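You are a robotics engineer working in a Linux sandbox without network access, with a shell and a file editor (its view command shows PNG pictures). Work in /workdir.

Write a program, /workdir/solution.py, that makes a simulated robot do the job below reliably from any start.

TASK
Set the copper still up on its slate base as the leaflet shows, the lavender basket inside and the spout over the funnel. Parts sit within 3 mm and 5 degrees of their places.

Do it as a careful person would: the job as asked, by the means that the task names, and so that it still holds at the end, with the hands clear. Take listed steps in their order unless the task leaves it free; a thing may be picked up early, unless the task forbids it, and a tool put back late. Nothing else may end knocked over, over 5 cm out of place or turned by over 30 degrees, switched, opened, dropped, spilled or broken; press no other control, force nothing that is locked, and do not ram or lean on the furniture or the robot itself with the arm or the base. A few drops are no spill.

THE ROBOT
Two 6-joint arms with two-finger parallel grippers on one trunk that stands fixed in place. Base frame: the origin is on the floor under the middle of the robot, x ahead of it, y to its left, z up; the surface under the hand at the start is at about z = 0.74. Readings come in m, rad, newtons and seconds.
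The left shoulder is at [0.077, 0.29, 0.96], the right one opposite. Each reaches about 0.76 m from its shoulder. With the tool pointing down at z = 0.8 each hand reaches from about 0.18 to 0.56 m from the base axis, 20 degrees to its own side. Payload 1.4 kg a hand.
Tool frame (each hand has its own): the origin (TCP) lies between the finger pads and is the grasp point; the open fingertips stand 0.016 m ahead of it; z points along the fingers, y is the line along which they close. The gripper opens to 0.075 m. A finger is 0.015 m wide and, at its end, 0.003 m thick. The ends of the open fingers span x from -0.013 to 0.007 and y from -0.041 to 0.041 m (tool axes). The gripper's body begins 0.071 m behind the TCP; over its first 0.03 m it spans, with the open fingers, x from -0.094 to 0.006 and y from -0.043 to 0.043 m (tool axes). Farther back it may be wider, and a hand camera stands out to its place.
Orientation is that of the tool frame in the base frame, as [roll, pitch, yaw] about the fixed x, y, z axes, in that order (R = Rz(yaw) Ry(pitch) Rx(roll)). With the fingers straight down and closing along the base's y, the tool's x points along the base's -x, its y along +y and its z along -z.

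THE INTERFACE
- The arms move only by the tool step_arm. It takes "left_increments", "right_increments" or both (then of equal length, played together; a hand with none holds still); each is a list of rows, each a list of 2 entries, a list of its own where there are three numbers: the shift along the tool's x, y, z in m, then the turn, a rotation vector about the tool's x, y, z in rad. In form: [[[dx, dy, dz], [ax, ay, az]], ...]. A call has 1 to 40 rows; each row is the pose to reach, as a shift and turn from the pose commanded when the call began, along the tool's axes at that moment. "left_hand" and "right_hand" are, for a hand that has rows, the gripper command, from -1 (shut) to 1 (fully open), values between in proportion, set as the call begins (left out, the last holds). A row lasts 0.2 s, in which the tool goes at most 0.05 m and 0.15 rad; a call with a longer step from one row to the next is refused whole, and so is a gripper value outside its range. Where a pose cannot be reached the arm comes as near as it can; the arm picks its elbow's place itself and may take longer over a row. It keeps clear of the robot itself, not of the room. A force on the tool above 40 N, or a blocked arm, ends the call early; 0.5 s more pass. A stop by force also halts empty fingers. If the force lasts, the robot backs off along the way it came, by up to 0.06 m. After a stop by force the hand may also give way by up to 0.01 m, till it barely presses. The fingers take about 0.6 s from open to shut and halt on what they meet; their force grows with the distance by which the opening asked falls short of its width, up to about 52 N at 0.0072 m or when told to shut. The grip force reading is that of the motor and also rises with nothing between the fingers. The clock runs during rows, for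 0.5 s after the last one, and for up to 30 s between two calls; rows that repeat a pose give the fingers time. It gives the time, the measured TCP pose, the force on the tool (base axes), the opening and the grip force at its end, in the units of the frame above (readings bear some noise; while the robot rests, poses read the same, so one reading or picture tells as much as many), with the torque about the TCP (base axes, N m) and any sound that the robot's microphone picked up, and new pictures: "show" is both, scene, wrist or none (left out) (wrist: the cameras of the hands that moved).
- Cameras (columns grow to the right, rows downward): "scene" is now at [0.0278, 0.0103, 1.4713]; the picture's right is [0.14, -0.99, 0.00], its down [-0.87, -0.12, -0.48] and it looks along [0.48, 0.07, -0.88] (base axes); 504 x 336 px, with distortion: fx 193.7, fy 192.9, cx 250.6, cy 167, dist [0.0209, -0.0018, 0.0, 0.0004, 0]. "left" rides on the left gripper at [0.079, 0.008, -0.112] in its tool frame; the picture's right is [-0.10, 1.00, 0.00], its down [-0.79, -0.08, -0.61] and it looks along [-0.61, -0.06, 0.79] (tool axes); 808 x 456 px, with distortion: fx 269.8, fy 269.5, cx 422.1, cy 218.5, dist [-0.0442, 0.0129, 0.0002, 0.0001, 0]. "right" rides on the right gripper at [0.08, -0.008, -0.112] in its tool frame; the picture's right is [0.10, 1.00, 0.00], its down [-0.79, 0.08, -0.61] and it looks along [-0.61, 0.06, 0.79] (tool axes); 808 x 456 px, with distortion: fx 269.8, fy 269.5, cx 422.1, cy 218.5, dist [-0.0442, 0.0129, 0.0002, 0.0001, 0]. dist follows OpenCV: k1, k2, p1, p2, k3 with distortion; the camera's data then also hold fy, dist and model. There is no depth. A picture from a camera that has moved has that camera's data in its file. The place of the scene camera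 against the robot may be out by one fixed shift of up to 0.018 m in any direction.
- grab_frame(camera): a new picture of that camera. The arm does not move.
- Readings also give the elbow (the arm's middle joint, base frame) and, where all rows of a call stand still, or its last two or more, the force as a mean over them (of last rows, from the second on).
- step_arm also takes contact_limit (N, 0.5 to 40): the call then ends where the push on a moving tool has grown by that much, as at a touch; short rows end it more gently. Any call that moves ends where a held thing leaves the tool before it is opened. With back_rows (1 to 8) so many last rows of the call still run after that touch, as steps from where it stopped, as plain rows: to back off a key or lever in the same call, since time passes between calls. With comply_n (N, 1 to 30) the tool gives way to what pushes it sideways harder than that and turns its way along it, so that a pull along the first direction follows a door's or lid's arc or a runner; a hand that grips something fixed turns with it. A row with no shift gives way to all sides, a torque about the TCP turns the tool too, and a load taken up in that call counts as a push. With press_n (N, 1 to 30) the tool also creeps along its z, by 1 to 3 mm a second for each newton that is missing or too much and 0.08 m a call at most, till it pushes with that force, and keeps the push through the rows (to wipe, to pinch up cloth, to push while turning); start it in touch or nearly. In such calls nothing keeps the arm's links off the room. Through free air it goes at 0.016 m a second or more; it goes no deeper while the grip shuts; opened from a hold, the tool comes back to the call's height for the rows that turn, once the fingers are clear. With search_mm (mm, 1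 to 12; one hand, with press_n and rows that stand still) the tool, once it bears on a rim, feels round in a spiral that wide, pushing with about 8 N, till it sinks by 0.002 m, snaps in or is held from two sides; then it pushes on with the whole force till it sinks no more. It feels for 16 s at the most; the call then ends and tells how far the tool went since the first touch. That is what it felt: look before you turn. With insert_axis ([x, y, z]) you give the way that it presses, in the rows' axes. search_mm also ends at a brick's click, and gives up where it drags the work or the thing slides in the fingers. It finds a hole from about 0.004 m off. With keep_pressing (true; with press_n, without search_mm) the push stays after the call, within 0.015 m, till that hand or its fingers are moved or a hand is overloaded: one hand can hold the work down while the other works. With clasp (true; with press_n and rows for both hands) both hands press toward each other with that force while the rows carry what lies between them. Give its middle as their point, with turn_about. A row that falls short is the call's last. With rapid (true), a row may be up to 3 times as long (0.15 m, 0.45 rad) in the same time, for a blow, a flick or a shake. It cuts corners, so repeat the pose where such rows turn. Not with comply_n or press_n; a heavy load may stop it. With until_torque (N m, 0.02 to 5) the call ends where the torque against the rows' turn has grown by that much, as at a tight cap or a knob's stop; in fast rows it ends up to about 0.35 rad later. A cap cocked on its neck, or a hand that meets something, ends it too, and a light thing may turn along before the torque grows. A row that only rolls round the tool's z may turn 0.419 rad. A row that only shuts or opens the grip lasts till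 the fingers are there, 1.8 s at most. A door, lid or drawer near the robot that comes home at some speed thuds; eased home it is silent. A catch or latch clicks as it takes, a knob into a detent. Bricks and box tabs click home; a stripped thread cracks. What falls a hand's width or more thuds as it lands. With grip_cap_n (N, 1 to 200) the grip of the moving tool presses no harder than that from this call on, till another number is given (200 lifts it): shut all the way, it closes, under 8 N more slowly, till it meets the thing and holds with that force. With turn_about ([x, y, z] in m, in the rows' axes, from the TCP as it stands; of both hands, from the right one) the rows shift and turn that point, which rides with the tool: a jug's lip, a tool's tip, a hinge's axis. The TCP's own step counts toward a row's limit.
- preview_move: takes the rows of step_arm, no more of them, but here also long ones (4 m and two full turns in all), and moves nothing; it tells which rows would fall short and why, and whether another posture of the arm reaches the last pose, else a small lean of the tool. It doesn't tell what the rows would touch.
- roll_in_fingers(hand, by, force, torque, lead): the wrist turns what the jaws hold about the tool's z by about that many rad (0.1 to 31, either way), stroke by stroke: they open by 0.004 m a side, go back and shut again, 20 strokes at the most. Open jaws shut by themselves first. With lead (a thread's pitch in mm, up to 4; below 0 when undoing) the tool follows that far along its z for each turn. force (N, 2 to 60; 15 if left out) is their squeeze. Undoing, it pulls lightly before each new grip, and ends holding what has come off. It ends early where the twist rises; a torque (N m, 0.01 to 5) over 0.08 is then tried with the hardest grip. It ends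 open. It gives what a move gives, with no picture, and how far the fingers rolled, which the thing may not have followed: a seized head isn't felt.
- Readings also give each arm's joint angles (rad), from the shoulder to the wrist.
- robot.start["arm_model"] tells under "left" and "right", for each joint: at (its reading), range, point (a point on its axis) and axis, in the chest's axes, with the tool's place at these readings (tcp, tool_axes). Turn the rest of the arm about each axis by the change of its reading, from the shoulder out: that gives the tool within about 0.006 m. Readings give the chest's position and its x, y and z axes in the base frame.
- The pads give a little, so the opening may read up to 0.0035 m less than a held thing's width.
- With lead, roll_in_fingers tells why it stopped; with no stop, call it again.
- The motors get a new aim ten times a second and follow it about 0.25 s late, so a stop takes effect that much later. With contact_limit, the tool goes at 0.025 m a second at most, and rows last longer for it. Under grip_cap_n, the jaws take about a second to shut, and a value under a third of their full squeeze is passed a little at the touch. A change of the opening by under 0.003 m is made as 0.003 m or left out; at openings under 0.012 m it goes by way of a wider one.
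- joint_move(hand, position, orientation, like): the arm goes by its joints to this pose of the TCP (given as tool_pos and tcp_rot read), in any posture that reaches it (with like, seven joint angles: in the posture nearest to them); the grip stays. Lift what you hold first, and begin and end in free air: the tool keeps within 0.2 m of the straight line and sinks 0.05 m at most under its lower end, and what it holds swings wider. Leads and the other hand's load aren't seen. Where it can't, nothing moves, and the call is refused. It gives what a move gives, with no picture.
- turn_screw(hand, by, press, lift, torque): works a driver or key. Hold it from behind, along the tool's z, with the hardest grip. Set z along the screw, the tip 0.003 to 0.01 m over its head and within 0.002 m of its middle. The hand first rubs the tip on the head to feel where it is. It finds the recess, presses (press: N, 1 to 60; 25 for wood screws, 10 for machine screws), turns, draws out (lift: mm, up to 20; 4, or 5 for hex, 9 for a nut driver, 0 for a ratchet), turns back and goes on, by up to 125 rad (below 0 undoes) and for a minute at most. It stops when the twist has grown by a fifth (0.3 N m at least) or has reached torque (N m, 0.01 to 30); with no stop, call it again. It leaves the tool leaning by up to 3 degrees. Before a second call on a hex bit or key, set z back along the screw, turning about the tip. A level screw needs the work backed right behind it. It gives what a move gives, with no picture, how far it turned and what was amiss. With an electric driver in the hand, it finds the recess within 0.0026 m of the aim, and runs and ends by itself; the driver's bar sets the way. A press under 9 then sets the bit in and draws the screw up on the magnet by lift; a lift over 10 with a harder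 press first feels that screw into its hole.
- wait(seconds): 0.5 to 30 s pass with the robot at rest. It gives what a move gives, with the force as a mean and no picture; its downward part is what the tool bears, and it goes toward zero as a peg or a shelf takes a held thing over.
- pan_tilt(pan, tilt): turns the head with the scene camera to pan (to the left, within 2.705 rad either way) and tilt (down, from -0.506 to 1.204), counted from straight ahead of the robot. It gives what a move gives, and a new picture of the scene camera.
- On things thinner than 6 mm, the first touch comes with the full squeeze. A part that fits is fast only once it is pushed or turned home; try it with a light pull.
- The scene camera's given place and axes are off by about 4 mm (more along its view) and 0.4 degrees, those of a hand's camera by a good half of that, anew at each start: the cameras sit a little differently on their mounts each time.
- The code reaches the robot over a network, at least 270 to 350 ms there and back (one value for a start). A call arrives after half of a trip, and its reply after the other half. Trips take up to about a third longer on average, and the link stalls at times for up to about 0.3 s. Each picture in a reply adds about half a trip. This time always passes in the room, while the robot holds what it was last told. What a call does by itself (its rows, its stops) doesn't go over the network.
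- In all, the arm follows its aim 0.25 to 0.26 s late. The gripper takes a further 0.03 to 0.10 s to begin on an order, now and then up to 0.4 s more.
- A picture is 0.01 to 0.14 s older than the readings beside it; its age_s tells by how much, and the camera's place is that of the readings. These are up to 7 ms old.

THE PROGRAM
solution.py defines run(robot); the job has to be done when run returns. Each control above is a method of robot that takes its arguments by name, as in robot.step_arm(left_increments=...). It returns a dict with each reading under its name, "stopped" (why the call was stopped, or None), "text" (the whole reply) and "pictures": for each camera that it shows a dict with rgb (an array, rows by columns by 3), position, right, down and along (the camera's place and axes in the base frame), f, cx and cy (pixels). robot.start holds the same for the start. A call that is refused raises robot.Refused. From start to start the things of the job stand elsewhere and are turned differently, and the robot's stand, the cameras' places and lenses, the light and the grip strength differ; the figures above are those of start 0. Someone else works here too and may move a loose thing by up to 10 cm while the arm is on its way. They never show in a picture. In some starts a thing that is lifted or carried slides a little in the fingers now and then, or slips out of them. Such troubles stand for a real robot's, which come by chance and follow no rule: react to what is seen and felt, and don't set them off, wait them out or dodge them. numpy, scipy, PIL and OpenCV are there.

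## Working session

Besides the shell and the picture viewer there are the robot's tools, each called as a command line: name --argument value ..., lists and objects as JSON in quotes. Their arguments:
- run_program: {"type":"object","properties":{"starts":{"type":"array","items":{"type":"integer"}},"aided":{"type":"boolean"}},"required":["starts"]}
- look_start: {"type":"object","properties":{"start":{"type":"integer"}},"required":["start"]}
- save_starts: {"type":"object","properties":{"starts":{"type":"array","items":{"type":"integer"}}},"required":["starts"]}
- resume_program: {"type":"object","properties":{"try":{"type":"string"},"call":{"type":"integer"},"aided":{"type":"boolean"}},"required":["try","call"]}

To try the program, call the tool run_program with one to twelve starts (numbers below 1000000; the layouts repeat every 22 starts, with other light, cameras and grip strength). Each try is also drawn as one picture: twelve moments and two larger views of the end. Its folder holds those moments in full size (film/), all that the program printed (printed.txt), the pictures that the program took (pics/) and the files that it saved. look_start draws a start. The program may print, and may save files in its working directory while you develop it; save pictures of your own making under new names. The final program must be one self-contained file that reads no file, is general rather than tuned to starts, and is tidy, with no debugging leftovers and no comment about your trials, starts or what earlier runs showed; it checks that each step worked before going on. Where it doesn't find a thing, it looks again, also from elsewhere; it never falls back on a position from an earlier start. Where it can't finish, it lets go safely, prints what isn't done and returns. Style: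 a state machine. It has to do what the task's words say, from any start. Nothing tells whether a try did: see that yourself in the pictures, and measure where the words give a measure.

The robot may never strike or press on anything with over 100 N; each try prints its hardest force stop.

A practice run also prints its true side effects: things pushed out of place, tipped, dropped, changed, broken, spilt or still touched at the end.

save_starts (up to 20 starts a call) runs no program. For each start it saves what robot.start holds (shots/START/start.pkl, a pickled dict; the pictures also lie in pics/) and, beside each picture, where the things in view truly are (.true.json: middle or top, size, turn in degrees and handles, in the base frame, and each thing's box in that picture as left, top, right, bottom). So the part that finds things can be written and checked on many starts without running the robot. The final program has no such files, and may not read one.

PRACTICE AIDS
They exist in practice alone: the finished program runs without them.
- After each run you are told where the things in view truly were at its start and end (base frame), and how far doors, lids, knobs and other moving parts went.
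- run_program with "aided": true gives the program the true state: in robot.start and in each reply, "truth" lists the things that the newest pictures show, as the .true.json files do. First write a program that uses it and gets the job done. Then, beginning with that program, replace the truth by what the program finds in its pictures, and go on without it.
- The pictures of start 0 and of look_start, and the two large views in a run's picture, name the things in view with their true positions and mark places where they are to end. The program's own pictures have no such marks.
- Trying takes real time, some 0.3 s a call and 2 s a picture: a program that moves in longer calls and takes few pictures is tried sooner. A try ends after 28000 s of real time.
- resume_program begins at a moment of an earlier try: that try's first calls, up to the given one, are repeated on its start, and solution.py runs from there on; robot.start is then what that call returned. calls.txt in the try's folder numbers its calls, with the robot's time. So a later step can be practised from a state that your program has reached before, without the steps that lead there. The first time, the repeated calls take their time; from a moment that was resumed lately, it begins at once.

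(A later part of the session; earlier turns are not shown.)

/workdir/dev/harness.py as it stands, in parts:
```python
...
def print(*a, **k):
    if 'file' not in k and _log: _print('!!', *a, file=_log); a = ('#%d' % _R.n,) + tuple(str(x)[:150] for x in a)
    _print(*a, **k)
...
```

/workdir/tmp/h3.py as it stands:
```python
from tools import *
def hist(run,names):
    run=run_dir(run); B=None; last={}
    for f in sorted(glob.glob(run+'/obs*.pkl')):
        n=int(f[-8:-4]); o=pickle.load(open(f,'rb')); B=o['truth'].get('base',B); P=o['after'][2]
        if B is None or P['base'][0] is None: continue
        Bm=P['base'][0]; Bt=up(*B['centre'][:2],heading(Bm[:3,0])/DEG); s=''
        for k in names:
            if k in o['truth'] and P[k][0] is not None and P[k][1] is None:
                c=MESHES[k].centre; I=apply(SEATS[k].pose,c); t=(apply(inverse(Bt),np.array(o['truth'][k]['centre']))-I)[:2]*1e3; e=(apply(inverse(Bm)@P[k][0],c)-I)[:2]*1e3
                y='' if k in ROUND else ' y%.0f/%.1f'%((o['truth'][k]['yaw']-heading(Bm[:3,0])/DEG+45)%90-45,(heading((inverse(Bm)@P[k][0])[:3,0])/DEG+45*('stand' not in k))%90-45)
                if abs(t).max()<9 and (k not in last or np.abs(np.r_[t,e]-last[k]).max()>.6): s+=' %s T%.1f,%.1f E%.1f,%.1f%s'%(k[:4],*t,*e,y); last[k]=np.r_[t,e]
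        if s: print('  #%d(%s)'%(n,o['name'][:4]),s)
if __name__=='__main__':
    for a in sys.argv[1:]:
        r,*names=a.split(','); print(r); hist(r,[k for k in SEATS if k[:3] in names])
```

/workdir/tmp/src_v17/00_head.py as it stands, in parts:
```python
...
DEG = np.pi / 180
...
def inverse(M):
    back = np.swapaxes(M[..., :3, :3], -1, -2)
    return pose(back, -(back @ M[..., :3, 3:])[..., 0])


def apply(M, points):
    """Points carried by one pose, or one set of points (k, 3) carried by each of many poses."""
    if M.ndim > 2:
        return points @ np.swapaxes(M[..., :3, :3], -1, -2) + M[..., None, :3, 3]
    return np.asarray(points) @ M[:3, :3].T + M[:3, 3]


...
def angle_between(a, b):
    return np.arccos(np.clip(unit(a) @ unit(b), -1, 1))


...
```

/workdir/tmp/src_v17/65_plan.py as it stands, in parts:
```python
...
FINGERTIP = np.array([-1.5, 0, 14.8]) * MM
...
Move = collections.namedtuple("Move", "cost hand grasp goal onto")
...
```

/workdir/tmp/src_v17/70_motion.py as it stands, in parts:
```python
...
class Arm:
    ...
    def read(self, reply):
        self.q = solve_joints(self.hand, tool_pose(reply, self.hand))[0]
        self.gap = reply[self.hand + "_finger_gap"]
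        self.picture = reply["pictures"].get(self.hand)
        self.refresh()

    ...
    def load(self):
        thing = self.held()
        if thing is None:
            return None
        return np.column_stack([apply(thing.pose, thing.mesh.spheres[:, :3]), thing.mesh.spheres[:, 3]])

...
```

```bash
cd /workdir && grep -h "^TRUE" runs/024*/log.txt | cut -c1-260; cat tmp/acc.py | head -30; ./py tmp/acc.py 024 2>&1 | cut -c1-220 | tail -20; ./py tmp/h3.py 024_start79,pip,dom,the 2>&1 | cut -c1-200 | tail -30
```

```text
TRUE burn(-1,1,0|0,0) wide(0,2,0|-1,0) boil(0,2,-0|0,0) bask(0,1,-0|0,0) dome(-1,0,0|0,0) flas(0,-1,0|0,0) funn(-1,-0,0|0,0) tall(0,-1,0|0,0) pot(-1,-2,0|0,0) pipe(-1,1,-0|-1,0) ther(-1,-1,0|0,0)
TRUE burn(0,-1,0|0,0) wide(0,-1,0|0,0) boil(0,-1,-0|0,0) bask(0,-2,-0|0,0) dome(-1,-1,0|0,0) flas(0,1,0|0,0) funn(0,1,0|0,0) tall(0,2,0|0,0) pot(-1,1,0|-1,0) pipe(-1,-1,-0|1,0) ther(-1,-1,0|0,0)
TRUE burn(2,1,0|0,0) wide(-0,0,0|1,0) boil(1,0,-0|0,0) bask(1,-0,-0|0,0) dome(-0,0,0|0,0) flas(0,1,0|0,0) funn(2,0,0|0,0) tall(0,1,0|0,0) pot(-1,0,0|0,0) pipe(-1,-0,-0|0,0) ther(-1,-1,0|0,0)
TRUE burn(2,1,0|0,0) wide(1,1,0|0,0) boil(2,1,-0|0,0) bask(1,1,-0|0,0) dome(1,1,0|0,0) flas(-1,0,0|0,0) funn(-1,-1,0|0,0) tall(-1,1,0|0,0) pot(-1,1,0|-1,0) pipe(1,1,-0|0,0) ther(1,2,0|0,0)
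TRUE burn(1,1,0|0,0) wide(-0,0,0|0,0) boil(0,1,-0|0,0) bask(0,1,-0|0,0) dome(0,2,0|0,0) flas(-1,0,0|0,0) funn(-1,1,0|0,0) tall(1,0,0|0,0) pot(0,0,0|0,0) pipe(1,3,-0|-1,0) ther(0,3,0|0,0)
TRUE burn(-2,0,0|0,0) wide(-1,-1,0|0,0) boil(-1,-1,-0|0,0) bask(-1,0,-0|0,0) dome(0,-1,0|0,0) flas(0,0,0|0,0) funn(0,-1,0|0,0) tall(1,-0,0|0,0) pot(-1,-1,0|0,0) pipe(1,-1,-0|0,0) ther(2,-2,0|0,0)
TRUE burn(1,-0,0|0,0) wide(0,1,0|1,0) boil(0,1,-0|0,0) bask(1,-0,-0|0,0) dome(0,-0,0|0,0) flas(0,2,0|0,0) funn(0,2,0|0,0) tall(1,1,0|0,0) pot(-1,1,0|1,0) pipe(-0,0,-0|0,0) ther(-1,1,0|0,0)
TRUE burn(0,-1,0|0,0) wide(0,-1,0|0,0) boil(0,0,-0|0,0) bask(-1,-1,-0|0,0) dome(1,0,0|0,0) flas(-1,0,0|0,0) funn(0,1,0|0,0) tall(-1,1,0|0,0) pot(-2,1,0|-1,0) pipe(169,159,-206|-176,91) ther(254,-145,-263|0,96)
from tools import *
import re
runs=sorted(sum([glob.glob(f'runs/{p}*/') for p in sys.argv[1:]],[]))
np.set_printoptions(precision=1,suppress=True,linewidth=220)
D={k:[] for k in SEATS}; E={k:[] for k in SEATS}
for r in runs:
    if not os.path.exists(r+'end.pkl'): continue
    P=pickle.load(open(r+'end.pkl','rb'))['world'][2]; B=P['base'][0]
    T={}
    for f in sorted(glob.glob(r+'obs*.pkl')): T.update(pickle.load(open(f,'rb'))['truth'])
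    if 'base' not in T: continue
    yaw=heading(B[:3,0])/DEG; Bt=up(*T['base']['centre'][:2],yaw)
    s='%s byaw %.1f/%d dB %s:'%(r[5:-1],yaw,T['base']['yaw'],(B[:2,3]-Bt[:2,3])*1e3)
    for k in SEATS:
        if k not in T or P[k][0] is None: continue
        c=MESHES[k].centre; M=inverse(B)@P[k][0]; ideal=apply(SEATS[k].pose,c)
        e=(apply(M,c)-ideal)[:2]*1e3; t=(apply(inverse(Bt),np.array(T[k]['centre']))-ideal)[:2]*1e3
        if np.abs(t).max()<8: D[k].append(t-e); E[k].append(t); s+=' %s %.1f,%.1f>%.1f,%.1f'%(k[:3],*e,*t)
    print(s)
for k in SEATS: print(k,'true-est',np.mean(D[k],0),np.std(D[k],0),'true',np.mean(E[k],0),np.std(E[k],0))
024_start66 byaw 170.5/171 dB [-0.1  1.7]: bur -0.4,0.8>-0.9,0.6 wid -0.0,0.5>0.1,0.8 boi 0.4,2.1>0.1,0.8 bas 1.0,0.7>0.3,-0.2 dom 0.1,0.6>-0.7,-0.3 fla -0.3,-0.0>0.1,-0.3 fun -0.9,0.5>-1.1,0.5 tal 0.2,0.0>0.2,-0.2 pot 0
024_start71 byaw -92.5/-93 dB [ 0.6 -0.2]: bur 0.3,-0.5>0.4,-0.0 wid 0.1,-0.0>0.4,-0.0 boi 0.6,-0.4>0.4,-0.0 bas -0.3,-0.7>0.5,-1.0 dom 0.0,-0.9>-0.6,-0.1 fla 0.8,0.0>0.5,0.3 fun 0.4,0.5>0.5,0.3 tal 1.0,0.5>0.5,1.1 pot 0
024_start73 byaw -100.8/-101 dB [-0.3 -0.5]: bur 0.8,0.0>1.7,1.1 wid -0.1,0.4>-0.3,0.7 boi 0.8,-0.2>0.7,0.9 bas -0.0,-0.3>0.9,-0.1 dom 0.2,-0.5>-0.3,0.7 fla 0.2,-0.1>0.4,0.4 fun 0.9,-0.3>1.6,-0.4 tal -0.1,0.1>0.2,0.9 pot
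024_start75 byaw -89.9/-90 dB [-0.5 -0. ]: bur 0.9,0.2>1.5,1.1 wid 0.2,0.6>0.5,1.1 boi 1.6,0.4>1.5,1.1 bas 0.1,0.1>0.5,1.1 dom 0.5,0.3>0.5,1.1 fla -0.8,-0.5>-0.6,-0.1 fun -0.9,-1.0>-0.6,-1.1 tal -0.9,0.9>-0.5,1.0 pot -0.
024_start79 byaw -90.1/-90 dB [-1.  -0.2]: bur 0.7,0.7>1.5,0.9 wid -1.2,0.5>-0.5,-0.1 boi -0.2,0.7>0.5,0.9 bas 0.5,0.3>0.5,0.9 dom -0.6,1.1>0.5,1.9 fla -0.3,-0.1>-0.6,0.1 fun -0.6,0.5>-0.6,1.1 tal 0.5,0.1>0.5,0.0 pot -0.
024_start82 byaw 89.1/89 dB [-0.   1.5]: bur -1.0,0.6>-1.5,0.6 wid -0.3,-0.2>-0.5,-0.4 boi -0.8,0.7>-0.5,-0.4 bas -0.6,0.6>-0.5,0.6 dom 0.0,0.2>0.5,-0.4 fla 1.1,-0.4>0.4,-0.2 fun 0.4,-0.7>0.4,-1.2 tal 0.5,-0.0>0.5,-0.3 p
024_start85 byaw -88.7/-89 dB [-0.2  0.2]: bur 1.0,-0.2>1.5,0.1 wid -0.7,1.0>0.5,1.1 boi 0.6,0.3>0.5,1.1 bas 0.6,-0.6>1.5,0.1 dom 0.1,-0.2>0.5,0.1 fla 0.1,0.8>0.5,1.2 fun 0.1,0.5>0.5,1.2 tal -0.2,0.6>0.5,0.9 pot -1.2,-0.
024_start87 byaw -90.9/-91 dB [-1.6  0.2]: bur 0.9,0.3>0.5,-0.5 wid 0.5,-0.2>0.5,-0.5 boi 0.4,1.0>0.5,0.5 bas -0.4,0.0>-0.5,-0.5 dom 1.1,0.6>1.5,0.5 fla 0.5,0.3>-0.6,-0.0 fun 1.2,1.1>0.4,1.0 tal 0.2,0.7>-0.5,0.8 pot -0.1
burner true-est [0.2 0.2] [0.6 0.6] true [0.6 0.5] [1.1 0.5]
wide stand true-est [0.3 0. ] [0.4 0.3] true [0.1 0.3] [0.4 0.6]
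boiler true-est [0.1 0. ] [0.3 0.8] true [0.5 0.6] [0.5 0.5]
basket true-est [0.3 0.1] [0.5 0.6] true [0.4 0.1] [0.6 0.7]
dome true-est [0.1 0.3] [0.6 0.7] true [0.2 0.4] [0.7 0.7]
flask true-est [-0.2  0.2] [0.5 0.3] true [0.  0.2] [0.5 0.5]
funnel true-est [0.1 0. ] [0.4 0.4] true [0.1 0.2] [0.8 0.9]
tall stand true-est [0.  0.2] [0.4 0.3] true [0.2 0.5] [0.4 0.5]
pot true-est [-0.3  0.1] [0.7 0.5] true [-0.6 -0. ] [0.5 0.8]
pipe true-est [-0.1  0.2] [0.6 0.9] true [-0.1  0.1] [0.6 1. ]
thermometer true-est [0.3 0.4] [0.5 1.1] true [-0.   0.4] [0.8 1.6]
024_start79
  #121(dome)  dome T0.5,0.8 E0.3,1.7
  #162(tall)  dome T0.5,0.8 E0.3,1.0
  #181(tall)  dome T0.5,0.9 E1.2,0.9
  #240(pipe)  dome T-0.5,1.8 E0.7,1.1
  #247(pipe)  dome T0.5,0.8 E-0.4,0.9 pipe T-0.5,0.9 E-0.5,0.4 y0/-0.2
  #278(ther)  dome T0.5,1.9 E-0.5,1.2 pipe T0.5,2.0 E-0.3,0.4 y-1/0.4
  #285(ther)  ther T0.5,2.9 E-0.4,0.4
  #286(the )  pipe T0.5,2.0 E0.2,1.0 y-1/-0.1 ther T0.5,2.9 E0.1,1.4
```

```bash
cd /workdir && grep -n '!!' runs/024_start66/log.txt runs/024_start87/log.txt | cut -c1-200; ./lg 024_start87 218 240 | cut -c1-170 | head -50; ./py tmp/h3.py 024_start87,tal,pot | cut -c1-200 | tail -14
```

```text
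runs/024_start66/log.txt:138:!! boiler: the left arm was halted: stopped in row 7 (left hand): the held thing left the tool; the commanded pose is now the measured one
runs/024_start66/log.txt:236:!! basket: it is caught on the rim of its seat
runs/024_start66/log.txt:732:!! The still is set up.
runs/024_start87/log.txt:137:!! pipe: the fingers met something
runs/024_start87/log.txt:159:!! pipe: the fingers met something
runs/024_start87/log.txt:181:!! pipe: the fingers met something
runs/024_start87/log.txt:580:!! pot: it does not sit in its place
runs/024_start87/log.txt:645:!! pipe: no grasp is within reach
runs/024_start87/log.txt:653:!! pipe: no grasp is within reach
runs/024_start87/log.txt:661:!! pipe: no grasp is within reach
runs/024_start87/log.txt:667:!! pipe: no grasp is within reach
runs/024_start87/log.txt:673:!! pipe: no grasp is within reach
runs/024_start87/log.txt:679:!! pipe: no grasp is within reach
runs/024_start87/log.txt:685:!! pipe: no grasp is within reach
runs/024_start87/log.txt:691:!! pipe: no grasp is within reach
runs/024_start87/log.txt:695:!! Not done: pipe, thermometer

 #218 l rows 3 [ 2 -6 2 -1 0 5] F [ 0 -2 -1] gap 40.6 miss [travel] 0.8
 OBS #218 [] 1.0s
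LOWER pot #218 t=506 
 #219 r rows 2 [ 3 -8 -9 -43 13 3] F [-2 -3 -1] gap 21.9 miss [-1.1 -0.7 -0.2] 0.4deg
 #220 r rows 2 [ 2 -9 -5 -46 15 4] F [ 0 -1 -2] gap 21.9 miss [-0.5 0.5 0.1] 0.3deg
 #221 r rows 2 [ 0 -10 -9 -39 6 -1] F [ 1 -1 2] gap 21.9 miss [-0.3 0.2 -0.7] 0.3deg
 #222 r rows 2 [ 0 -9 -8 -36 7 -1] F [ 1 0 -2] gap 21.9 miss [0.8 0.7 0.9] 0.2deg
 #223 r rows 2 [ 2 -10 -10 -36 8 -5] F [-2 -1 -3] gap 21.9 miss [-0.5 -1.3 -1.6] 0.3deg
CENTRE pot #223 t=513 
 #224 r rows 1 [ 2 -11 -10 -37 8 -5] F [-1 -2 -2] gap 21.9
 OBS #224 pot 0.81/264 d0.1 [] 0.8s
 #225 r rows 2 [ -1 -8 -13 -35 7 -3] F [ 0 0 -2] gap 21.9 miss [-0.1 0.6 1. ] 0.2deg
 #226 r rows 2 [ -1 -7 -13 -33 7 -1] F [ 0 0 -1] gap 21.9 miss [0.1 0.3 0.8] 0.2deg
SET_DOWN pot #226 t=517 
 #227 r rows 2 [ -2 -7 -10 -33 5 1] F [-1 0 -1] gap 21.9 miss [0.8 0.4 1.3] 0.2deg
RELEASE pot #227 t=518 
 #228 r rows 1 [ 0 -7 -3 -19 7 -1] F [0 0 0] gap 40.9
 #229 r rows 1 [ 0 -1 -3 7 2 0] F [2 3 0] gap 40.9
 #230 r rows 10 [ 2 -10 13 -3 4 4] F [2 2 1] gap 40.9 miss [0.9 1.3 0.8] 0.1deg
 OBS #230 pot 0.89/185 d0.8 [] 0.6s
CHECK pot #230 t=524 
 SITS [-1.1 0.8 0.4] tilt 0.2 yaw -0.7
 #231 r rows 22 [-1 2 5 -5 1 -1] F [-9 -5 -4] gap 40.9 miss [travel] 0.4
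 OBS #231 pot 0.90/176 d2.5 [] 1.6s
 #232 r rows 10 [-2 -9 3 4 1 -1] F [ 1 1 -1] gap 40.9 miss [travel] 0.9
 OBS #232 pot 0.90/148 d0.1 [] 1.0s
 #233 r rows 9 [-1 3 -3 0 4 0] F [-2 -1 -1] gap 40.9 miss [travel] 1.9
 OBS #233 pot 0.88/190 d0.0 [] 3.0s
!! pot: it does not sit in its place
RECOVER pot #233 t=538 
 #234 r rows 1 [-1 -1 2 -2 0 1] F [2 1 1] gap 40.9
 #235 r rows 1 [-1 -1 2 -1 0 -1] F [ 2 0 -1] gap 40.9
PLAN pot #235 t=542 
APPROACH pot #235 t=542 right seat cost 2.1 lean 40/40
 #236 r rows 17 [ -3 -11 7 -4 -3 -3] F [1 0 0] gap 40.9 miss [travel] 1.1
 OBS #236 pot 0.88/201 d0.4 [] 0.9s
 #237 r rows 7 [ 0 2 -2 0 -4 -5] F [-1 -1 0] gap 40.9 miss [ 1. -0.8 -1.4] 0.3deg
 OBS #237 pot 0.90/276 d0.1 [] 1.0s
GRASP pot #237 t=550 
 #238 r rows 5 [ 0 1 1 -4 -4 -2] F [-1 -1 0] gap 40.9 miss [ 0.5 -0.1 -0.3] 0.1deg
 #239 r rows 1 [-1 0 4 -5 -5 -3] F [-2 -1 0] gap 23.4
LIFT pot #239 t=555 
 #240 r rows 7 [ 0 -23 -8 -28 -1 1] F [ 7 6 -1] gap 23.4 miss [-0.7 -0.7 1.6] 0.3deg
CARRY pot #240 t=557 

024_start87
  #211(tall)  tall T-0.5,-0.3 E-0.5,0.1 y-0/0.1
  #230(pot)  pot T-1.6,-2.0 E-1.1,0.6 y-7/-0.7
  #231(pot)  pot T-1.6,-2.0 E-0.7,-2.1 y-7/-7.9
  #241(pot)  tall T0.5,-1.2 E0.2,-0.5 y1/0.2
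  #255(pot)  tall T-0.5,0.8 E0.3,0.3 y-0/0.3 pot T-1.7,1.1 E-0.5,0.7 y-1/-0.3
```

```bash
cd /workdir && ./mk '{}'
```

```text
{}
```

run_program --starts '[76,78,80,81,83,84,86,65]' --aided true

```text
start 76: the program ran to its end; ended at 656 s after 256 calls; force stops 0; side effects: none; picture: runs/025_start76/film.png
truly, at the start (base frame, m): slate still base middle [0.355, 0.098, 0.753], turned -90.0 degrees; spirit burner middle [0.367, 0.338, 0.762], turned -25.0 degrees; wide iron stand middle [0.354, 0.459, 0.77], turned 104.0 degrees; copper boiler middle [0.496, 0.481, 0.778], turned -88.0 degrees; lavender basket middle [0.237, 0.235, 0.769], turned 16.0 degrees; onion dome middle [0.49, 0.217, 0.781], turned -165.0 degrees; small glass flask middle [0.329, -0.195, 0.768], turned 0.0 degrees; enamel funnel middle [0.239, -0.032, 0.757], turned -169.0 degrees; tall iron stand middle [0.224, -0.241, 0.785], turned -96.0 degrees; cooling pot middle [0.536, -0.241, 0.785], turned -77.0 degrees; swan neck pipe middle [0.549, -0.136, 0.75], turned 117.0 degrees; thermometer middle [0.193, 0.099, 0.749], turned 119.0 degrees; drilled oak block middle [0.368, -0.122, 0.762], turned -180.0 degrees; leaflet middle [0.657, 0.099, 0.873], turned -90.0 degrees
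truly, at the end (base frame, m): slate still base middle [0.355, 0.098, 0.753], turned -90.0 degrees; spirit burner middle [0.355, 0.189, 0.78], turned -56.0 degrees; wide iron stand middle [0.355, 0.19, 0.788], turned 90.0 degrees; copper boiler middle [0.355, 0.189, 0.848], turned -134.0 degrees; onion dome middle [0.355, 0.189, 0.913], turned -165.0 degrees; small glass flask middle [0.355, -0.021, 0.786], turned 15.0 degrees; enamel funnel middle [0.356, -0.021, 0.817], turned 177.0 degrees; tall iron stand middle [0.355, 0.05, 0.803], turned -90.0 degrees; cooling pot middle [0.356, 0.034, 0.885], turned -91.0 degrees; swan neck pipe middle [0.356, 0.12, 0.956], turned -90.0 degrees; thermometer middle [0.356, 0.189, 1.012], turned 64.0 degrees; address label middle [0.26, 0.61, 0.815], turned -90.0 degrees; label feeder middle [0.286, 0.61, 0.777], turned -90.0 degrees; drilled oak block middle [0.368, -0.122, 0.762], turned -180.0 degrees; brown carton right bottom flap middle [0.238, 0.8, 0.744], turned to -0.0 degrees (shut 90.0, open 0.0)
truly, parts that move: brown carton right bottom flap turns from 90 (shut) to 0 (open) degrees: -0 at the start, -0 to -0 on the way, -0 at the end; brown carton right wall turns from 90 (shut) to 0 (open) degrees: 2 at the start, 2 to 2 on the way, 2 at the end; brown carton right top flap turns from 90 (shut) to 0 (open) degrees: -0 at the start, -0 to -0 on the way, -0 at the end; brown carton back top flap turns from 90 (shut) to 0 (open) degrees: 0 at the start, 0 to 0 on the way, 0 at the end; brown carton back wall turns from 90 (shut) to 0 (open) degrees: 178 at the start, 178 to 178 on the way, 178 at the end
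#255 The still is set up.
TRUE over 2.6mm/3deg:

start 78: the program ran to its end; ended at 655 s after 263 calls; force stops 0; side effects: none; picture: runs/025_start78/film.png
truly, at the start (base frame, m): slate still base middle [0.403, 0.031, 0.753], turned -92.0 degrees; spirit burner middle [0.266, 0.2, 0.762], turned 64.0 degrees; wide iron stand middle [0.38, 0.331, 0.77], turned -58.0 degrees; copper boiler middle [0.603, 0.391, 0.778], turned 42.0 degrees; lavender basket middle [0.264, 0.069, 0.769], turned -5.0 degrees; onion dome middle [0.544, 0.081, 0.781], turned 4.0 degrees; small glass flask middle [0.583, -0.102, 0.768], turned 28.0 degrees; enamel funnel middle [0.267, -0.05, 0.757], turned 171.0 degrees; tall iron stand middle [0.368, -0.261, 0.785], turned -98.0 degrees; cooling pot middle [0.518, -0.272, 0.785], turned -85.0 degrees; swan neck pipe middle [0.485, -0.172, 0.786], turned 180.0 degrees; thermometer middle [0.551, -0.034, 0.749], turned 107.0 degrees; drilled oak block middle [0.418, -0.172, 0.762], turned -180.0 degrees; leaflet middle [0.732, 0.036, 0.873], turned -90.0 degrees
truly, at the end (base frame, m): slate still base middle [0.403, 0.031, 0.753], turned -92.0 degrees; spirit burner middle [0.407, 0.124, 0.78], turned 62.0 degrees; wide iron stand middle [0.406, 0.123, 0.788], turned -92.0 degrees; copper boiler middle [0.406, 0.123, 0.848], turned 8.0 degrees; onion dome middle [0.406, 0.124, 0.913], turned 4.0 degrees; small glass flask middle [0.399, -0.087, 0.786], turned 41.0 degrees; enamel funnel middle [0.4, -0.088, 0.817], turned 155.0 degrees; tall iron stand middle [0.401, -0.017, 0.803], turned -92.0 degrees; cooling pot middle [0.401, -0.033, 0.885], turned -91.0 degrees; swan neck pipe middle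 [0.404, 0.054, 0.956], turned -92.0 degrees; thermometer middle [0.407, 0.124, 1.012], turned 77.0 degrees; address label middle [0.31, 0.56, 0.815], turned -90.0 degrees; label feeder middle [0.336, 0.56, 0.777], turned -90.0 degrees; drilled oak block middle [0.417, -0.172, 0.762], turned 180.0 degrees; brown carton right bottom flap middle [0.288, 0.75, 0.744], turned to -0.0 degrees (shut 90.0, open 0.0); brown carton back bottom flap middle [0.284, 0.785, 0.751], turned to 0.0 degrees (shut 90.0, open 0.0)
truly, parts that move: brown carton back bottom flap turns from 90 (shut) to 0 (open) degrees: 0 at the start, 0 to 0 on the way, 0 at the end; brown carton right bottom flap turns from 90 (shut) to 0 (open) degrees: -0 at the start, -0 to -0 on the way, -0 at the end; brown carton right top flap turns from 90 (shut) to 0 (open) degrees: -0 at the start, -0 to -0 on the way, -0 at the end; brown carton right wall turns from 90 (shut) to 0 (open) degrees: 2 at the start, 2 to 2 on the way, 2 at the end; brown carton back wall turns from 90 (shut) to 0 (open) degrees: 178 at the start, 178 to 178 on the way, 178 at the end
#262 The still is set up.
TRUE over 2.6mm/3deg:

start 80: the program ran to its end; ended at 675 s after 264 calls; force stops 0; side effects: none; picture: runs/025_start80/film.png
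truly, at the start (base frame, m): slate still base middle [0.344, 0.034, 0.753], turned 2.0 degrees; spirit burner middle [0.405, 0.174, 0.762], turned 26.0 degrees; wide iron stand middle [0.217, 0.413, 0.77], turned -7.0 degrees; copper boiler middle [0.499, 0.476, 0.778], turned 93.0 degrees; lavender basket middle [0.278, 0.25, 0.769], turned 85.0 degrees; onion dome middle [0.368, 0.464, 0.781], turned -107.0 degrees; small glass flask middle [0.356, -0.238, 0.768], turned 14.0 degrees; enamel funnel middle [0.215, 0.151, 0.757], turned -122.0 degrees; tall iron stand middle [0.236, -0.231, 0.785], turned 108.0 degrees; cooling pot middle [0.514, -0.219, 0.785], turned 136.0 degrees; swan neck pipe middle [0.437, -0.107, 0.786], turned 179.0 degrees; thermometer middle [0.521, -0.046, 0.749], turned 95.0 degrees; drilled oak block middle [0.37, -0.105, 0.762], turned 179.0 degrees; leaflet middle [0.681, 0.093, 0.873], turned -89.0 degrees
truly, at the end (base frame, m): slate still base middle [0.344, 0.034, 0.753], turned 2.0 degrees; spirit burner middle [0.252, 0.031, 0.78], turned -2.0 degrees; wide iron stand middle [0.252, 0.031, 0.788], turned -88.0 degrees; copper boiler middle [0.253, 0.03, 0.848], turned 19.0 degrees; onion dome middle [0.252, 0.031, 0.913], turned 165.0 degrees; small glass flask middle [0.463, 0.038, 0.786], turned 76.0 degrees; enamel funnel middle [0.463, 0.038, 0.817], turned -76.0 degrees; tall iron stand middle [0.392, 0.036, 0.803], turned 92.0 degrees; cooling pot middle [0.409, 0.036, 0.885], turned 2.0 degrees; swan neck pipe middle [0.322, 0.034, 0.956], turned 1.0 degrees; thermometer middle [0.253, 0.032, 1.012], turned 178.0 degrees; address label middle [0.26, 0.61, 0.815], turned -90.0 degrees; label feeder middle [0.286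, 0.61, 0.777], turned -90.0 degrees; drilled oak block middle [0.37, -0.105, 0.762], turned 179.0 degrees
truly, parts that move: brown carton right bottom flap turns from 90 (shut) to 0 (open) degrees: -0 at the start, -0 to -0 on the way, -0 at the end; brown carton right top flap turns from 90 (shut) to 0 (open) degrees: -0 at the start, -0 to -0 on the way, -0 at the end
#263 The still is set up.
TRUE over 2.6mm/3deg:

start 81: the program ran to its end; ended at 665 s after 276 calls; force stops 0; side effects: none; picture: runs/025_start81/film.png
truly, at the start (base frame, m): slate still base middle [0.356, 0.044, 0.753], turned -86.0 degrees; spirit burner middle [0.283, 0.271, 0.762], turned -29.0 degrees; wide iron stand middle [0.302, 0.416, 0.77], turned -21.0 degrees; copper boiler middle [0.462, 0.401, 0.778], turned 177.0 degrees; lavender basket middle [0.501, 0.019, 0.769], turned -40.0 degrees; onion dome middle [0.511, 0.155, 0.781], turned 3.0 degrees; small glass flask middle [0.421, -0.3, 0.768], turned 116.0 degrees; enamel funnel middle [0.236, -0.087, 0.757], turned -91.0 degrees; tall iron stand middle [0.313, -0.255, 0.785], turned -180.0 degrees; cooling pot middle [0.526, -0.294, 0.785], turned 0.0 degrees; swan neck pipe middle [0.47, -0.147, 0.759], turned 115.0 degrees; thermometer middle [0.212, -0.024, 0.749], turned -79.0 degrees; drilled oak block middle [0.367, -0.172, 0.762], turned 180.0 degrees; leaflet middle [0.674, 0.017, 0.873], turned -90.0 degrees
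truly, at the end (base frame, m): slate still base middle [0.356, 0.044, 0.753], turned -86.0 degrees; spirit burner middle [0.349, 0.136, 0.78], turned -55.0 degrees; wide iron stand middle [0.349, 0.136, 0.788], turned -86.0 degrees; copper boiler middle [0.349, 0.136, 0.848], turned 136.0 degrees; onion dome middle [0.35, 0.137, 0.913], turned -8.0 degrees; small glass flask middle [0.365, -0.075, 0.786], turned 150.0 degrees; enamel funnel middle [0.366, -0.075, 0.817], turned -102.0 degrees; tall iron stand middle [0.359, -0.003, 0.803], turned -176.0 degrees; cooling pot middle [0.36, -0.019, 0.885], turned -87.0 degrees; swan neck pipe middle [0.355, 0.067, 0.956], turned -86.0 degrees; thermometer middle [0.351, 0.136, 1.012], turned 69.0 degrees; address label middle [0.26, 0.56, 0.815], turned -90.0 degrees; label feeder middle [0.286, 0.56, 0.777], turned -90.0 degrees; drilled oak block middle [0.367, -0.172, 0.762], turned 180.0 degrees; brown carton right bottom flap middle [0.238, 0.75, 0.744], turned to -0.0 degrees (shut 90.0, open 0.0); brown carton back bottom flap middle [0.234, 0.785, 0.751], turned to 0.0 degrees (shut 90.0, open 0.0)
truly, parts that move: brown carton back bottom flap turns from 90 (shut) to 0 (open) degrees: 0 at the start, 0 to 0 on the way, 0 at the end; brown carton back wall turns from 90 (shut) to 0 (open) degrees: 178 at the start, 178 to 178 on the way, 178 at the end; brown carton right bottom flap turns from 90 (shut) to 0 (open) degrees: -0 at the start, -0 to -0 on the way, -0 at the end; brown carton right top flap turns from 90 (shut) to 0 (open) degrees: -0 at the start, -0 to -0 on the way, -0 at the end; brown carton right wall turns from 90 (shut) to 0 (open) degrees: 2 at the start, 2 to 2 on the way, 2 at the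 end
#275 The still is set up.
TRUE over 2.6mm/3deg:

start 83: the program ran to its end; ended at 661 s after 275 calls; force stops 0; side effects: none; picture: runs/025_start83/film.png
truly, at the start (base frame, m): slate still base middle [0.416, 0.011, 0.753], turned -88.0 degrees; spirit burner middle [0.288, 0.207, 0.762], turned -180.0 degrees; wide iron stand middle [0.318, 0.362, 0.77], turned 25.0 degrees; copper boiler middle [0.495, 0.264, 0.778], turned 11.0 degrees; lavender basket middle [0.357, 0.244, 0.769], turned -89.0 degrees; onion dome middle [0.559, -0.04, 0.781], turned -176.0 degrees; small glass flask middle [0.463, -0.352, 0.768], turned 29.0 degrees; enamel funnel middle [0.304, -0.025, 0.757], turned -178.0 degrees; tall iron stand middle [0.3, -0.337, 0.785], turned -97.0 degrees; cooling pot middle [0.583, -0.339, 0.785], turned -98.0 degrees; swan neck pipe middle [0.465, -0.197, 0.777], turned 173.0 degrees; thermometer middle [0.236, 0.06, 0.749], turned -55.0 degrees; drilled oak block middle [0.431, -0.225, 0.762], turned 179.0 degrees; leaflet middle [0.726, 0.008, 0.873], turned -92.0 degrees; address label middle [0.31, 0.51, 0.815], turned -90.0 degrees
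truly, at the end (base frame, m): slate still base middle [0.416, 0.011, 0.753], turned -88.0 degrees; spirit burner middle [0.413, 0.102, 0.78], turned -178.0 degrees; wide iron stand middle [0.413, 0.102, 0.788], turned 2.0 degrees; copper boiler middle [0.413, 0.103, 0.848], turned -17.0 degrees; onion dome middle [0.414, 0.103, 0.913], turned -174.0 degrees; small glass flask middle [0.42, -0.108, 0.786], turned 60.0 degrees; enamel funnel middle [0.421, -0.109, 0.817], turned 154.0 degrees; tall iron stand middle [0.418, -0.037, 0.803], turned -89.0 degrees; cooling pot middle [0.418, -0.053, 0.885], turned -90.0 degrees; swan neck pipe middle [0.416, 0.033, 0.956], turned -89.0 degrees; thermometer middle [0.415, 0.102, 1.012], turned 74.0 degrees; address label middle [0.31, 0.51, 0.815], turned -90.0 degrees; label feeder middle [0.336, 0.51, 0.777], turned -90.0 degrees; drilled oak block middle [0.431, -0.225, 0.762], turned 179.0 degrees; brown carton right bottom flap middle [0.288, 0.7, 0.744], turned to -0.0 degrees (shut 90.0, open 0.0); brown carton back bottom flap middle [0.284, 0.735, 0.751], turned to 0.0 degrees (shut 90.0, open 0.0)
truly, parts that move: brown carton back bottom flap turns from 90 (shut) to 0 (open) degrees: 0 at the start, 0 to 0 on the way, 0 at the end; brown carton right bottom flap turns from 90 (shut) to 0 (open) degrees: -0 at the start, -0 to -0 on the way, -0 at the end; brown carton right top flap turns from 90 (shut) to 0 (open) degrees: -0 at the start, -0 to -0 on the way, -0 at the end; brown carton right wall turns from 90 (shut) to 0 (open) degrees: 2 at the start, 2 to 2 on the way, 2 at the end; brown carton back wall turns from 90 (shut) to 0 (open) degrees: 178 at the start, 178 to 178 on the way, 178 at the end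; brown carton back top flap turns from 90 (shut) to 0 (open) degrees: 0 at the start, 0 to 0 on the way, 0 at the end
#229 thermometer: the fingers shut to 16 mm
#274 The still is set up.
TRUE over 2.6mm/3deg: ther(2,2,0|0,0)

start 84: the program ran to its end; ended at 740 s after 306 calls; force stops 0; side effects: none; picture: runs/025_start84/film.png
truly, at the start (base frame, m): slate still base middle [0.386, -0.025, 0.753], turned 38.0 degrees; spirit burner middle [0.234, 0.218, 0.762], turned -96.0 degrees; wide iron stand middle [0.351, 0.318, 0.77], turned 13.0 degrees; copper boiler middle [0.565, 0.36, 0.778], turned -147.0 degrees; lavender basket middle [0.345, 0.188, 0.769], turned -137.0 degrees; onion dome middle [0.506, 0.197, 0.781], turned -73.0 degrees; small glass flask middle [0.37, -0.314, 0.768], turned 171.0 degrees; enamel funnel middle [0.178, -0.155, 0.757], turned 91.0 degrees; tall iron stand middle [0.238, -0.325, 0.785], turned -13.0 degrees; cooling pot middle [0.522, -0.32, 0.785], turned -5.0 degrees; swan neck pipe middle [0.435, -0.222, 0.786], turned 180.0 degrees; thermometer middle [0.189, -0.231, 0.749], turned 1.0 degrees; drilled oak block middle [0.368, -0.222, 0.762], turned -180.0 degrees; leaflet middle [0.678, 0.038, 0.873], turned -89.0 degrees
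truly, at the end (base frame, m): slate still base middle [0.386, -0.025, 0.753], turned 38.0 degrees; spirit burner middle [0.313, -0.084, 0.78], turned -133.0 degrees; wide iron stand middle [0.313, -0.083, 0.788], turned -52.0 degrees; copper boiler middle [0.313, -0.083, 0.848], turned 147.0 degrees; onion dome middle [0.314, -0.083, 0.913], turned -111.0 degrees; small glass flask middle [0.48, 0.049, 0.786], turned 180.0 degrees; enamel funnel middle [0.481, 0.049, 0.817], turned 85.0 degrees; tall iron stand middle [0.424, 0.004, 0.803], turned 38.0 degrees; cooling pot middle [0.438, 0.015, 0.885], turned 38.0 degrees; swan neck pipe middle [0.37, -0.039, 0.956], turned 38.0 degrees; thermometer middle [0.315, -0.082, 1.012], turned 133.0 degrees; address label middle [0.26, 0.51, 0.815], turned -90.0 degrees; label feeder middle [0.286, 0.51, 0.777], turned -90.0 degrees; drilled oak block middle [0.368, -0.222, 0.762], turned -180.0 degrees; brown carton right bottom flap middle [0.238, 0.7, 0.744], turned to -0.0 degrees (shut 90.0, open 0.0); brown carton back bottom flap middle [0.234, 0.735, 0.751], turned to 0.0 degrees (shut 90.0, open 0.0)
truly, parts that move: brown carton right top flap turns from 90 (shut) to 0 (open) degrees: -0 at the start, -0 to -0 on the way, -0 at the end; brown carton right bottom flap turns from 90 (shut) to 0 (open) degrees: -0 at the start, -0 to -0 on the way, -0 at the end; brown carton right wall turns from 90 (shut) to 0 (open) degrees: 2 at the start, 2 to 2 on the way, 2 at the end; brown carton back top flap turns from 90 (shut) to 0 (open) degrees: 0 at the start, 0 to 0 on the way, 0 at the end; brown carton back wall turns from 90 (shut) to 0 (open) degrees: 178 at the start, 178 to 178 on the way, 178 at the end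; brown carton back bottom flap turns from 90 (shut) to 0 (open) degrees: 0 at the start, 0 to 0 on the way, 0 at the end
#305 The still is set up.
TRUE over 2.6mm/3deg:

start 86: the program ran to its end; ended at 687 s after 280 calls; force stops 0; side effects: none; picture: runs/025_start86/film.png
truly, at the start (base frame, m): slate still base middle [0.34, 0.04, 0.753], turned -92.0 degrees; spirit burner middle [0.37, 0.252, 0.762], turned 62.0 degrees; wide iron stand middle [0.275, 0.391, 0.77], turned 25.0 degrees; copper boiler middle [0.562, 0.419, 0.778], turned 14.0 degrees; lavender basket middle [0.404, 0.374, 0.769], turned -125.0 degrees; onion dome middle [0.494, 0.172, 0.781], turned -78.0 degrees; small glass flask middle [0.342, -0.296, 0.768], turned -3.0 degrees; enamel funnel middle [0.209, 0.079, 0.757], turned -12.0 degrees; tall iron stand middle [0.241, -0.278, 0.785], turned -90.0 degrees; cooling pot middle [0.529, -0.275, 0.785], turned 13.0 degrees; swan neck pipe middle [0.492, -0.013, 0.75], turned -76.0 degrees; thermometer middle [0.208, 0.004, 0.749], turned -168.0 degrees; drilled oak block middle [0.368, -0.172, 0.762], turned -180.0 degrees; leaflet middle [0.675, 0.05, 0.873], turned -89.0 degrees
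truly, at the end (base frame, m): slate still base middle [0.34, 0.04, 0.753], turned -92.0 degrees; spirit burner middle [0.343, 0.131, 0.78], turned 39.0 degrees; wide iron stand middle [0.344, 0.131, 0.788], turned -2.0 degrees; copper boiler middle [0.343, 0.131, 0.848], turned -33.0 degrees; onion dome middle [0.344, 0.133, 0.913], turned -93.0 degrees; small glass flask middle [0.336, -0.079, 0.786], turned 41.0 degrees; enamel funnel middle [0.336, -0.08, 0.817], turned 76.0 degrees; tall iron stand middle [0.339, -0.008, 0.803], turned -92.0 degrees; cooling pot middle [0.338, -0.024, 0.885], turned -92.0 degrees; swan neck pipe middle [0.341, 0.062, 0.956], turned -93.0 degrees; thermometer middle [0.344, 0.131, 1.012], turned 92.0 degrees; address label middle [0.26, 0.56, 0.815], turned -90.0 degrees; label feeder middle [0.286, 0.56, 0.777], turned -90.0 degrees; drilled oak block middle [0.368, -0.172, 0.762], turned -180.0 degrees; brown carton right bottom flap middle [0.238, 0.75, 0.744], turned to -0.0 degrees (shut 90.0, open 0.0); brown carton back bottom flap middle [0.234, 0.785, 0.751], turned to 0.0 degrees (shut 90.0, open 0.0)
truly, parts that move: brown carton back bottom flap turns from 90 (shut) to 0 (open) degrees: 0 at the start, 0 to 0 on the way, 0 at the end; brown carton right bottom flap turns from 90 (shut) to 0 (open) degrees: -0 at the start, -0 to -0 on the way, -0 at the end; brown carton right top flap turns from 90 (shut) to 0 (open) degrees: -0 at the start, -0 to -0 on the way, -0 at the end; brown carton right wall turns from 90 (shut) to 0 (open) degrees: 2 at the start, 2 to 2 on the way, 2 at the end; brown carton back wall turns from 90 (shut) to 0 (open) degrees: 178 at the start, 178 to 178 on the way, 178 at the end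; brown carton back top flap turns from 90 (shut) to 0 (open) degrees: 0 at the start, 0 to 0 on the way, 0 at the end
#279 The still is set up.
TRUE over 2.6mm/3deg:

start 65: the program ran to its end; ended at 823 s after 334 calls; force stops 0; side effects: none; picture: runs/025_start65/film.png
truly, at the start (base frame, m): slate still base middle [0.512, 0.06, 0.753], turned -91.0 degrees; spirit burner middle [0.431, 0.279, 0.762], turned 22.0 degrees; wide iron stand middle [0.454, 0.409, 0.77], turned 9.0 degrees; copper boiler middle [0.637, 0.411, 0.778], turned -16.0 degrees; lavender basket middle [0.365, 0.192, 0.769], turned 42.0 degrees; onion dome middle [0.648, 0.277, 0.781], turned 86.0 degrees; small glass flask middle [0.551, -0.293, 0.768], turned 37.0 degrees; enamel funnel middle [0.401, 0.005, 0.757], turned 94.0 degrees; tall iron stand middle [0.396, -0.278, 0.785], turned -94.0 degrees; swan neck pipe middle [0.655, 0.051, 0.75], turned 92.0 degrees; thermometer middle [0.364, -0.099, 0.749], turned -96.0 degrees; drilled oak block middle [0.518, -0.172, 0.762], turned -180.0 degrees
truly, at the end (base frame, m): slate still base middle [0.512, 0.06, 0.753], turned -91.0 degrees; spirit burner middle [0.514, 0.152, 0.78], turned 7.0 degrees; wide iron stand middle [0.513, 0.152, 0.788], turned -2.0 degrees; copper boiler middle [0.513, 0.152, 0.848], turned -59.0 degrees; onion dome middle [0.514, 0.153, 0.913], turned 55.0 degrees; small glass flask middle [0.51, -0.059, 0.786], turned 67.0 degrees; enamel funnel middle [0.511, -0.059, 0.817], turned 79.0 degrees; tall iron stand middle [0.512, 0.012, 0.803], turned -91.0 degrees; cooling pot middle [0.512, -0.003, 0.885], turned -92.0 degrees; swan neck pipe middle [0.513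, 0.083, 0.956], turned -91.0 degrees; thermometer middle [0.514, 0.153, 1.012], turned 122.0 degrees; address label middle [0.41, 0.56, 0.815], turned -90.0 degrees; label feeder middle [0.436, 0.56, 0.777], turned -90.0 degrees; drilled oak block middle [0.518, -0.172, 0.762], turned -180.0 degrees
truly, parts that move: brown carton right bottom flap turns from 90 (shut) to 0 (open) degrees: -0 at the start, -0 to -0 on the way, -0 at the end; brown carton right wall turns from 90 (shut) to 0 (open) degrees: 2 at the start, 2 to 2 on the way, 2 at the end; brown carton right top flap turns from 90 (shut) to 0 (open) degrees: -0 at the start, -0 to -0 on the way, -0 at the end; brown carton back bottom flap turns from 90 (shut) to 0 (open) degrees: 0 at the start, 0 to 0 on the way, 0 at the end; brown carton back wall turns from 90 (shut) to 0 (open) degrees: 178 at the start, 178 to 178 on the way, 178 at the end
#82 boiler: the left arm was halted: stopped in row 5 (left hand): the held thing left the tool; the commanded pose is now the measured one
#153 flask: things are not as they were
#249 pot: it does not sit in its place
#333 The still is set up.
TRUE over 2.6mm/3deg:
```

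```bash
cd /workdir; cat > tmp/q3.py <<'E'
from tools import *
for r in sorted(glob.glob('runs/02[345]*/')):
    L=open(r+'log.txt').read().split('\n')
    C={c['n']:c for c in pickle.load(open(r+'calls.pkl','rb'))}
    for f in sorted(glob.glob(r+'state*_lift.pkl')):
        s=pickle.load(open(f,'rb')); m=Move(*s['move']); name=s['job']['agenda'][0][0]
        if name!=sys.argv[1]: continue
        n=s['n']; M=s['world'][2][name][0]; g=inverse(M)
        drop=[k for k in range(n+1,n+6) if any('left the tool' in l and '!!' in l and any((' #%d '%k) in x for x in L[max(0,i-3):i]) for i,l in enumerate(L))]
        print(r[5:-1],'#%d'%n,m.hand[0],'tilt %.0f'%(angle_between(g[:3,2],-Z)/DEG),'tip',(apply(g,FINGERTIP)*1e3).round(1),'gap %.1f -> %s'%(C[n]['gap']*1e3,[round(C[k]['gap']*1e3,1) for k in range(n+1,n+5)]),'rows',[len(C[k]['cmd']) for k in range(n+1,n+3)],'DROP %s'%drop if drop else '')
E
./py tmp/q3.py boiler | cut -c1-200
```

```text
023_start45 #79 l tilt 21 tip [ 3.8  0.  68. ] gap 57.7 -> [57.7, 57.7, 57.7, 57.7] rows [7, 28] 
023_start46 #51 l tilt 31 tip [ 6.6 -1.8 69.5] gap 56.4 -> [56.4, 56.4, 56.4, 56.4] rows [7, 22] 
023_start47 #52 l tilt 0 tip [ 0.1 -0.2 63.6] gap 57.6 -> [57.6, 57.4, 57.4, 57.4] rows [6, 21] 
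023_start48 #65 l tilt 21 tip [ 4.5  1.2 68.9] gap 57.0 -> [57.0, 55.9, 55.9, 55.9] rows [7, 24] 
023_start50 #55 l tilt 41 tip [ 8.6 -2.3 72. ] gap 57.4 -> [57.4, 57.4, 57.4, 57.4] rows [8, 19] 
023_start52 #58 l tilt 20 tip [ 0.5 -2.  65.8] gap 56.9 -> [56.9, 56.9, 56.9, 56.9] rows [6, 22] 
023_start55 #51 l tilt 0 tip [-0.   0.  63.4] gap 56.0 -> [56.0, 56.0, 56.0, 56.0] rows [6, 15] 
023_start62 #63 l tilt 20 tip [ 1.3 -2.2 66.8] gap 57.3 -> [57.3, 57.1, 57.1, 57.1] rows [7, 32] 
023_start64 #52 l tilt 10 tip [ 0.6 -1.1 69.2] gap 56.0 -> [56.0, 56.0, 56.0, 56.0] rows [7, 22] 
024_start66 #62 l tilt 32 tip [ 8.9  2.4 72.4] gap 55.8 -> [0.0, 0.0, 74.9, 74.9] rows [7, 1] DROP [63]
024_start66 #72 l tilt 31 tip [ 3.5 -3.4 69.2] gap 56.1 -> [56.1, 55.8, 55.8, 55.8] rows [7, 21] 
024_start71 #60 l tilt 10 tip [ 1.3  0.3 64.6] gap 56.0 -> [0.0, 0.0, 74.9, 74.9] rows [6, 1] DROP [61]
024_start71 #69 l tilt 20 tip [ 0.7 -2.6 65.2] gap 56.0 -> [56.0, 56.0, 56.0, 56.0] rows [6, 19] 
024_start73 #60 l tilt 0 tip [ 0.1 -0.2 64.6] gap 57.3 -> [57.3, 57.3, 57.3, 57.3] rows [6, 22] 
024_start75 #64 l tilt 10 tip [ 1.6  0.4 65.4] gap 57.5 -> [57.5, 57.5, 57.5, 57.5] rows [6, 20] 
024_start79 #64 l tilt 10 tip [ 0.4  1.3 67.1] gap 55.9 -> [55.9, 55.9, 55.9, 55.9] rows [7, 16] 
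024_start82 #66 l tilt 31 tip [ 5.9  0.  70.2] gap 57.6 -> [57.6, 57.6, 57.6, 57.6] rows [8, 36] 
024_start85 #68 l tilt 10 tip [ 2.  -0.5 65.7] gap 57.5 -> [57.5, 57.5, 57.5, 57.5] rows [6, 13] 
024_start87 #85 l tilt 41 tip [ 8.   2.1 70.9] gap 57.6 -> [57.6, 57.6, 57.6, 57.6] rows [8, 19] 
025_start65 #80 l tilt 41 tip [ 7.5  2.  71.3] gap 57.7 -> [57.4, 0.0, 0.0, 75.1] rows [8, 19] DROP [81, 82]
025_start65 #90 l tilt 31 tip [ 1.2  4.7 68. ] gap 56.0 -> [56.0, 56.0, 56.0, 56.0] rows [7, 17] 
025_start76 #71 l tilt 0 tip [ 0.   0.1 63.4] gap 56.0 -> [56.0, 56.0, 56.0, 56.0] rows [6, 20] 
025_start78 #66 l tilt 30 tip [ 1.1  4.2 67.6] gap 57.4 -> [57.4, 57.4, 57.4, 57.4] rows [7, 21] 
025_start80 #56 l tilt 0 tip [-0.   0.  63.6] gap 57.5 -> [57.5, 57.5, 57.5, 57.5] rows [6, 29] 
025_start81 #71 l tilt 0 tip [-0.2 -0.1 64.2] gap 57.4 -> [57.4, 57.4, 57.4, 57.4] rows [6, 19] 
025_start83 #60 l tilt 0 tip [ 0.2  0.9 64.8] gap 57.7 -> [57.7, 57.7, 57.7, 57.7] rows [6, 14] 
025_start84 #80 l tilt 20 tip [ 1.4 -2.5 67.4] gap 57.4 -> [57.4, 57.4, 57.4, 57.4] rows [7, 30] 
025_start86 #66 l tilt 10 tip [ 1.1 -1.8 66.6] gap 56.0 -> [56.0, 56.0, 56.0, 56.0] rows [7, 22] 
```

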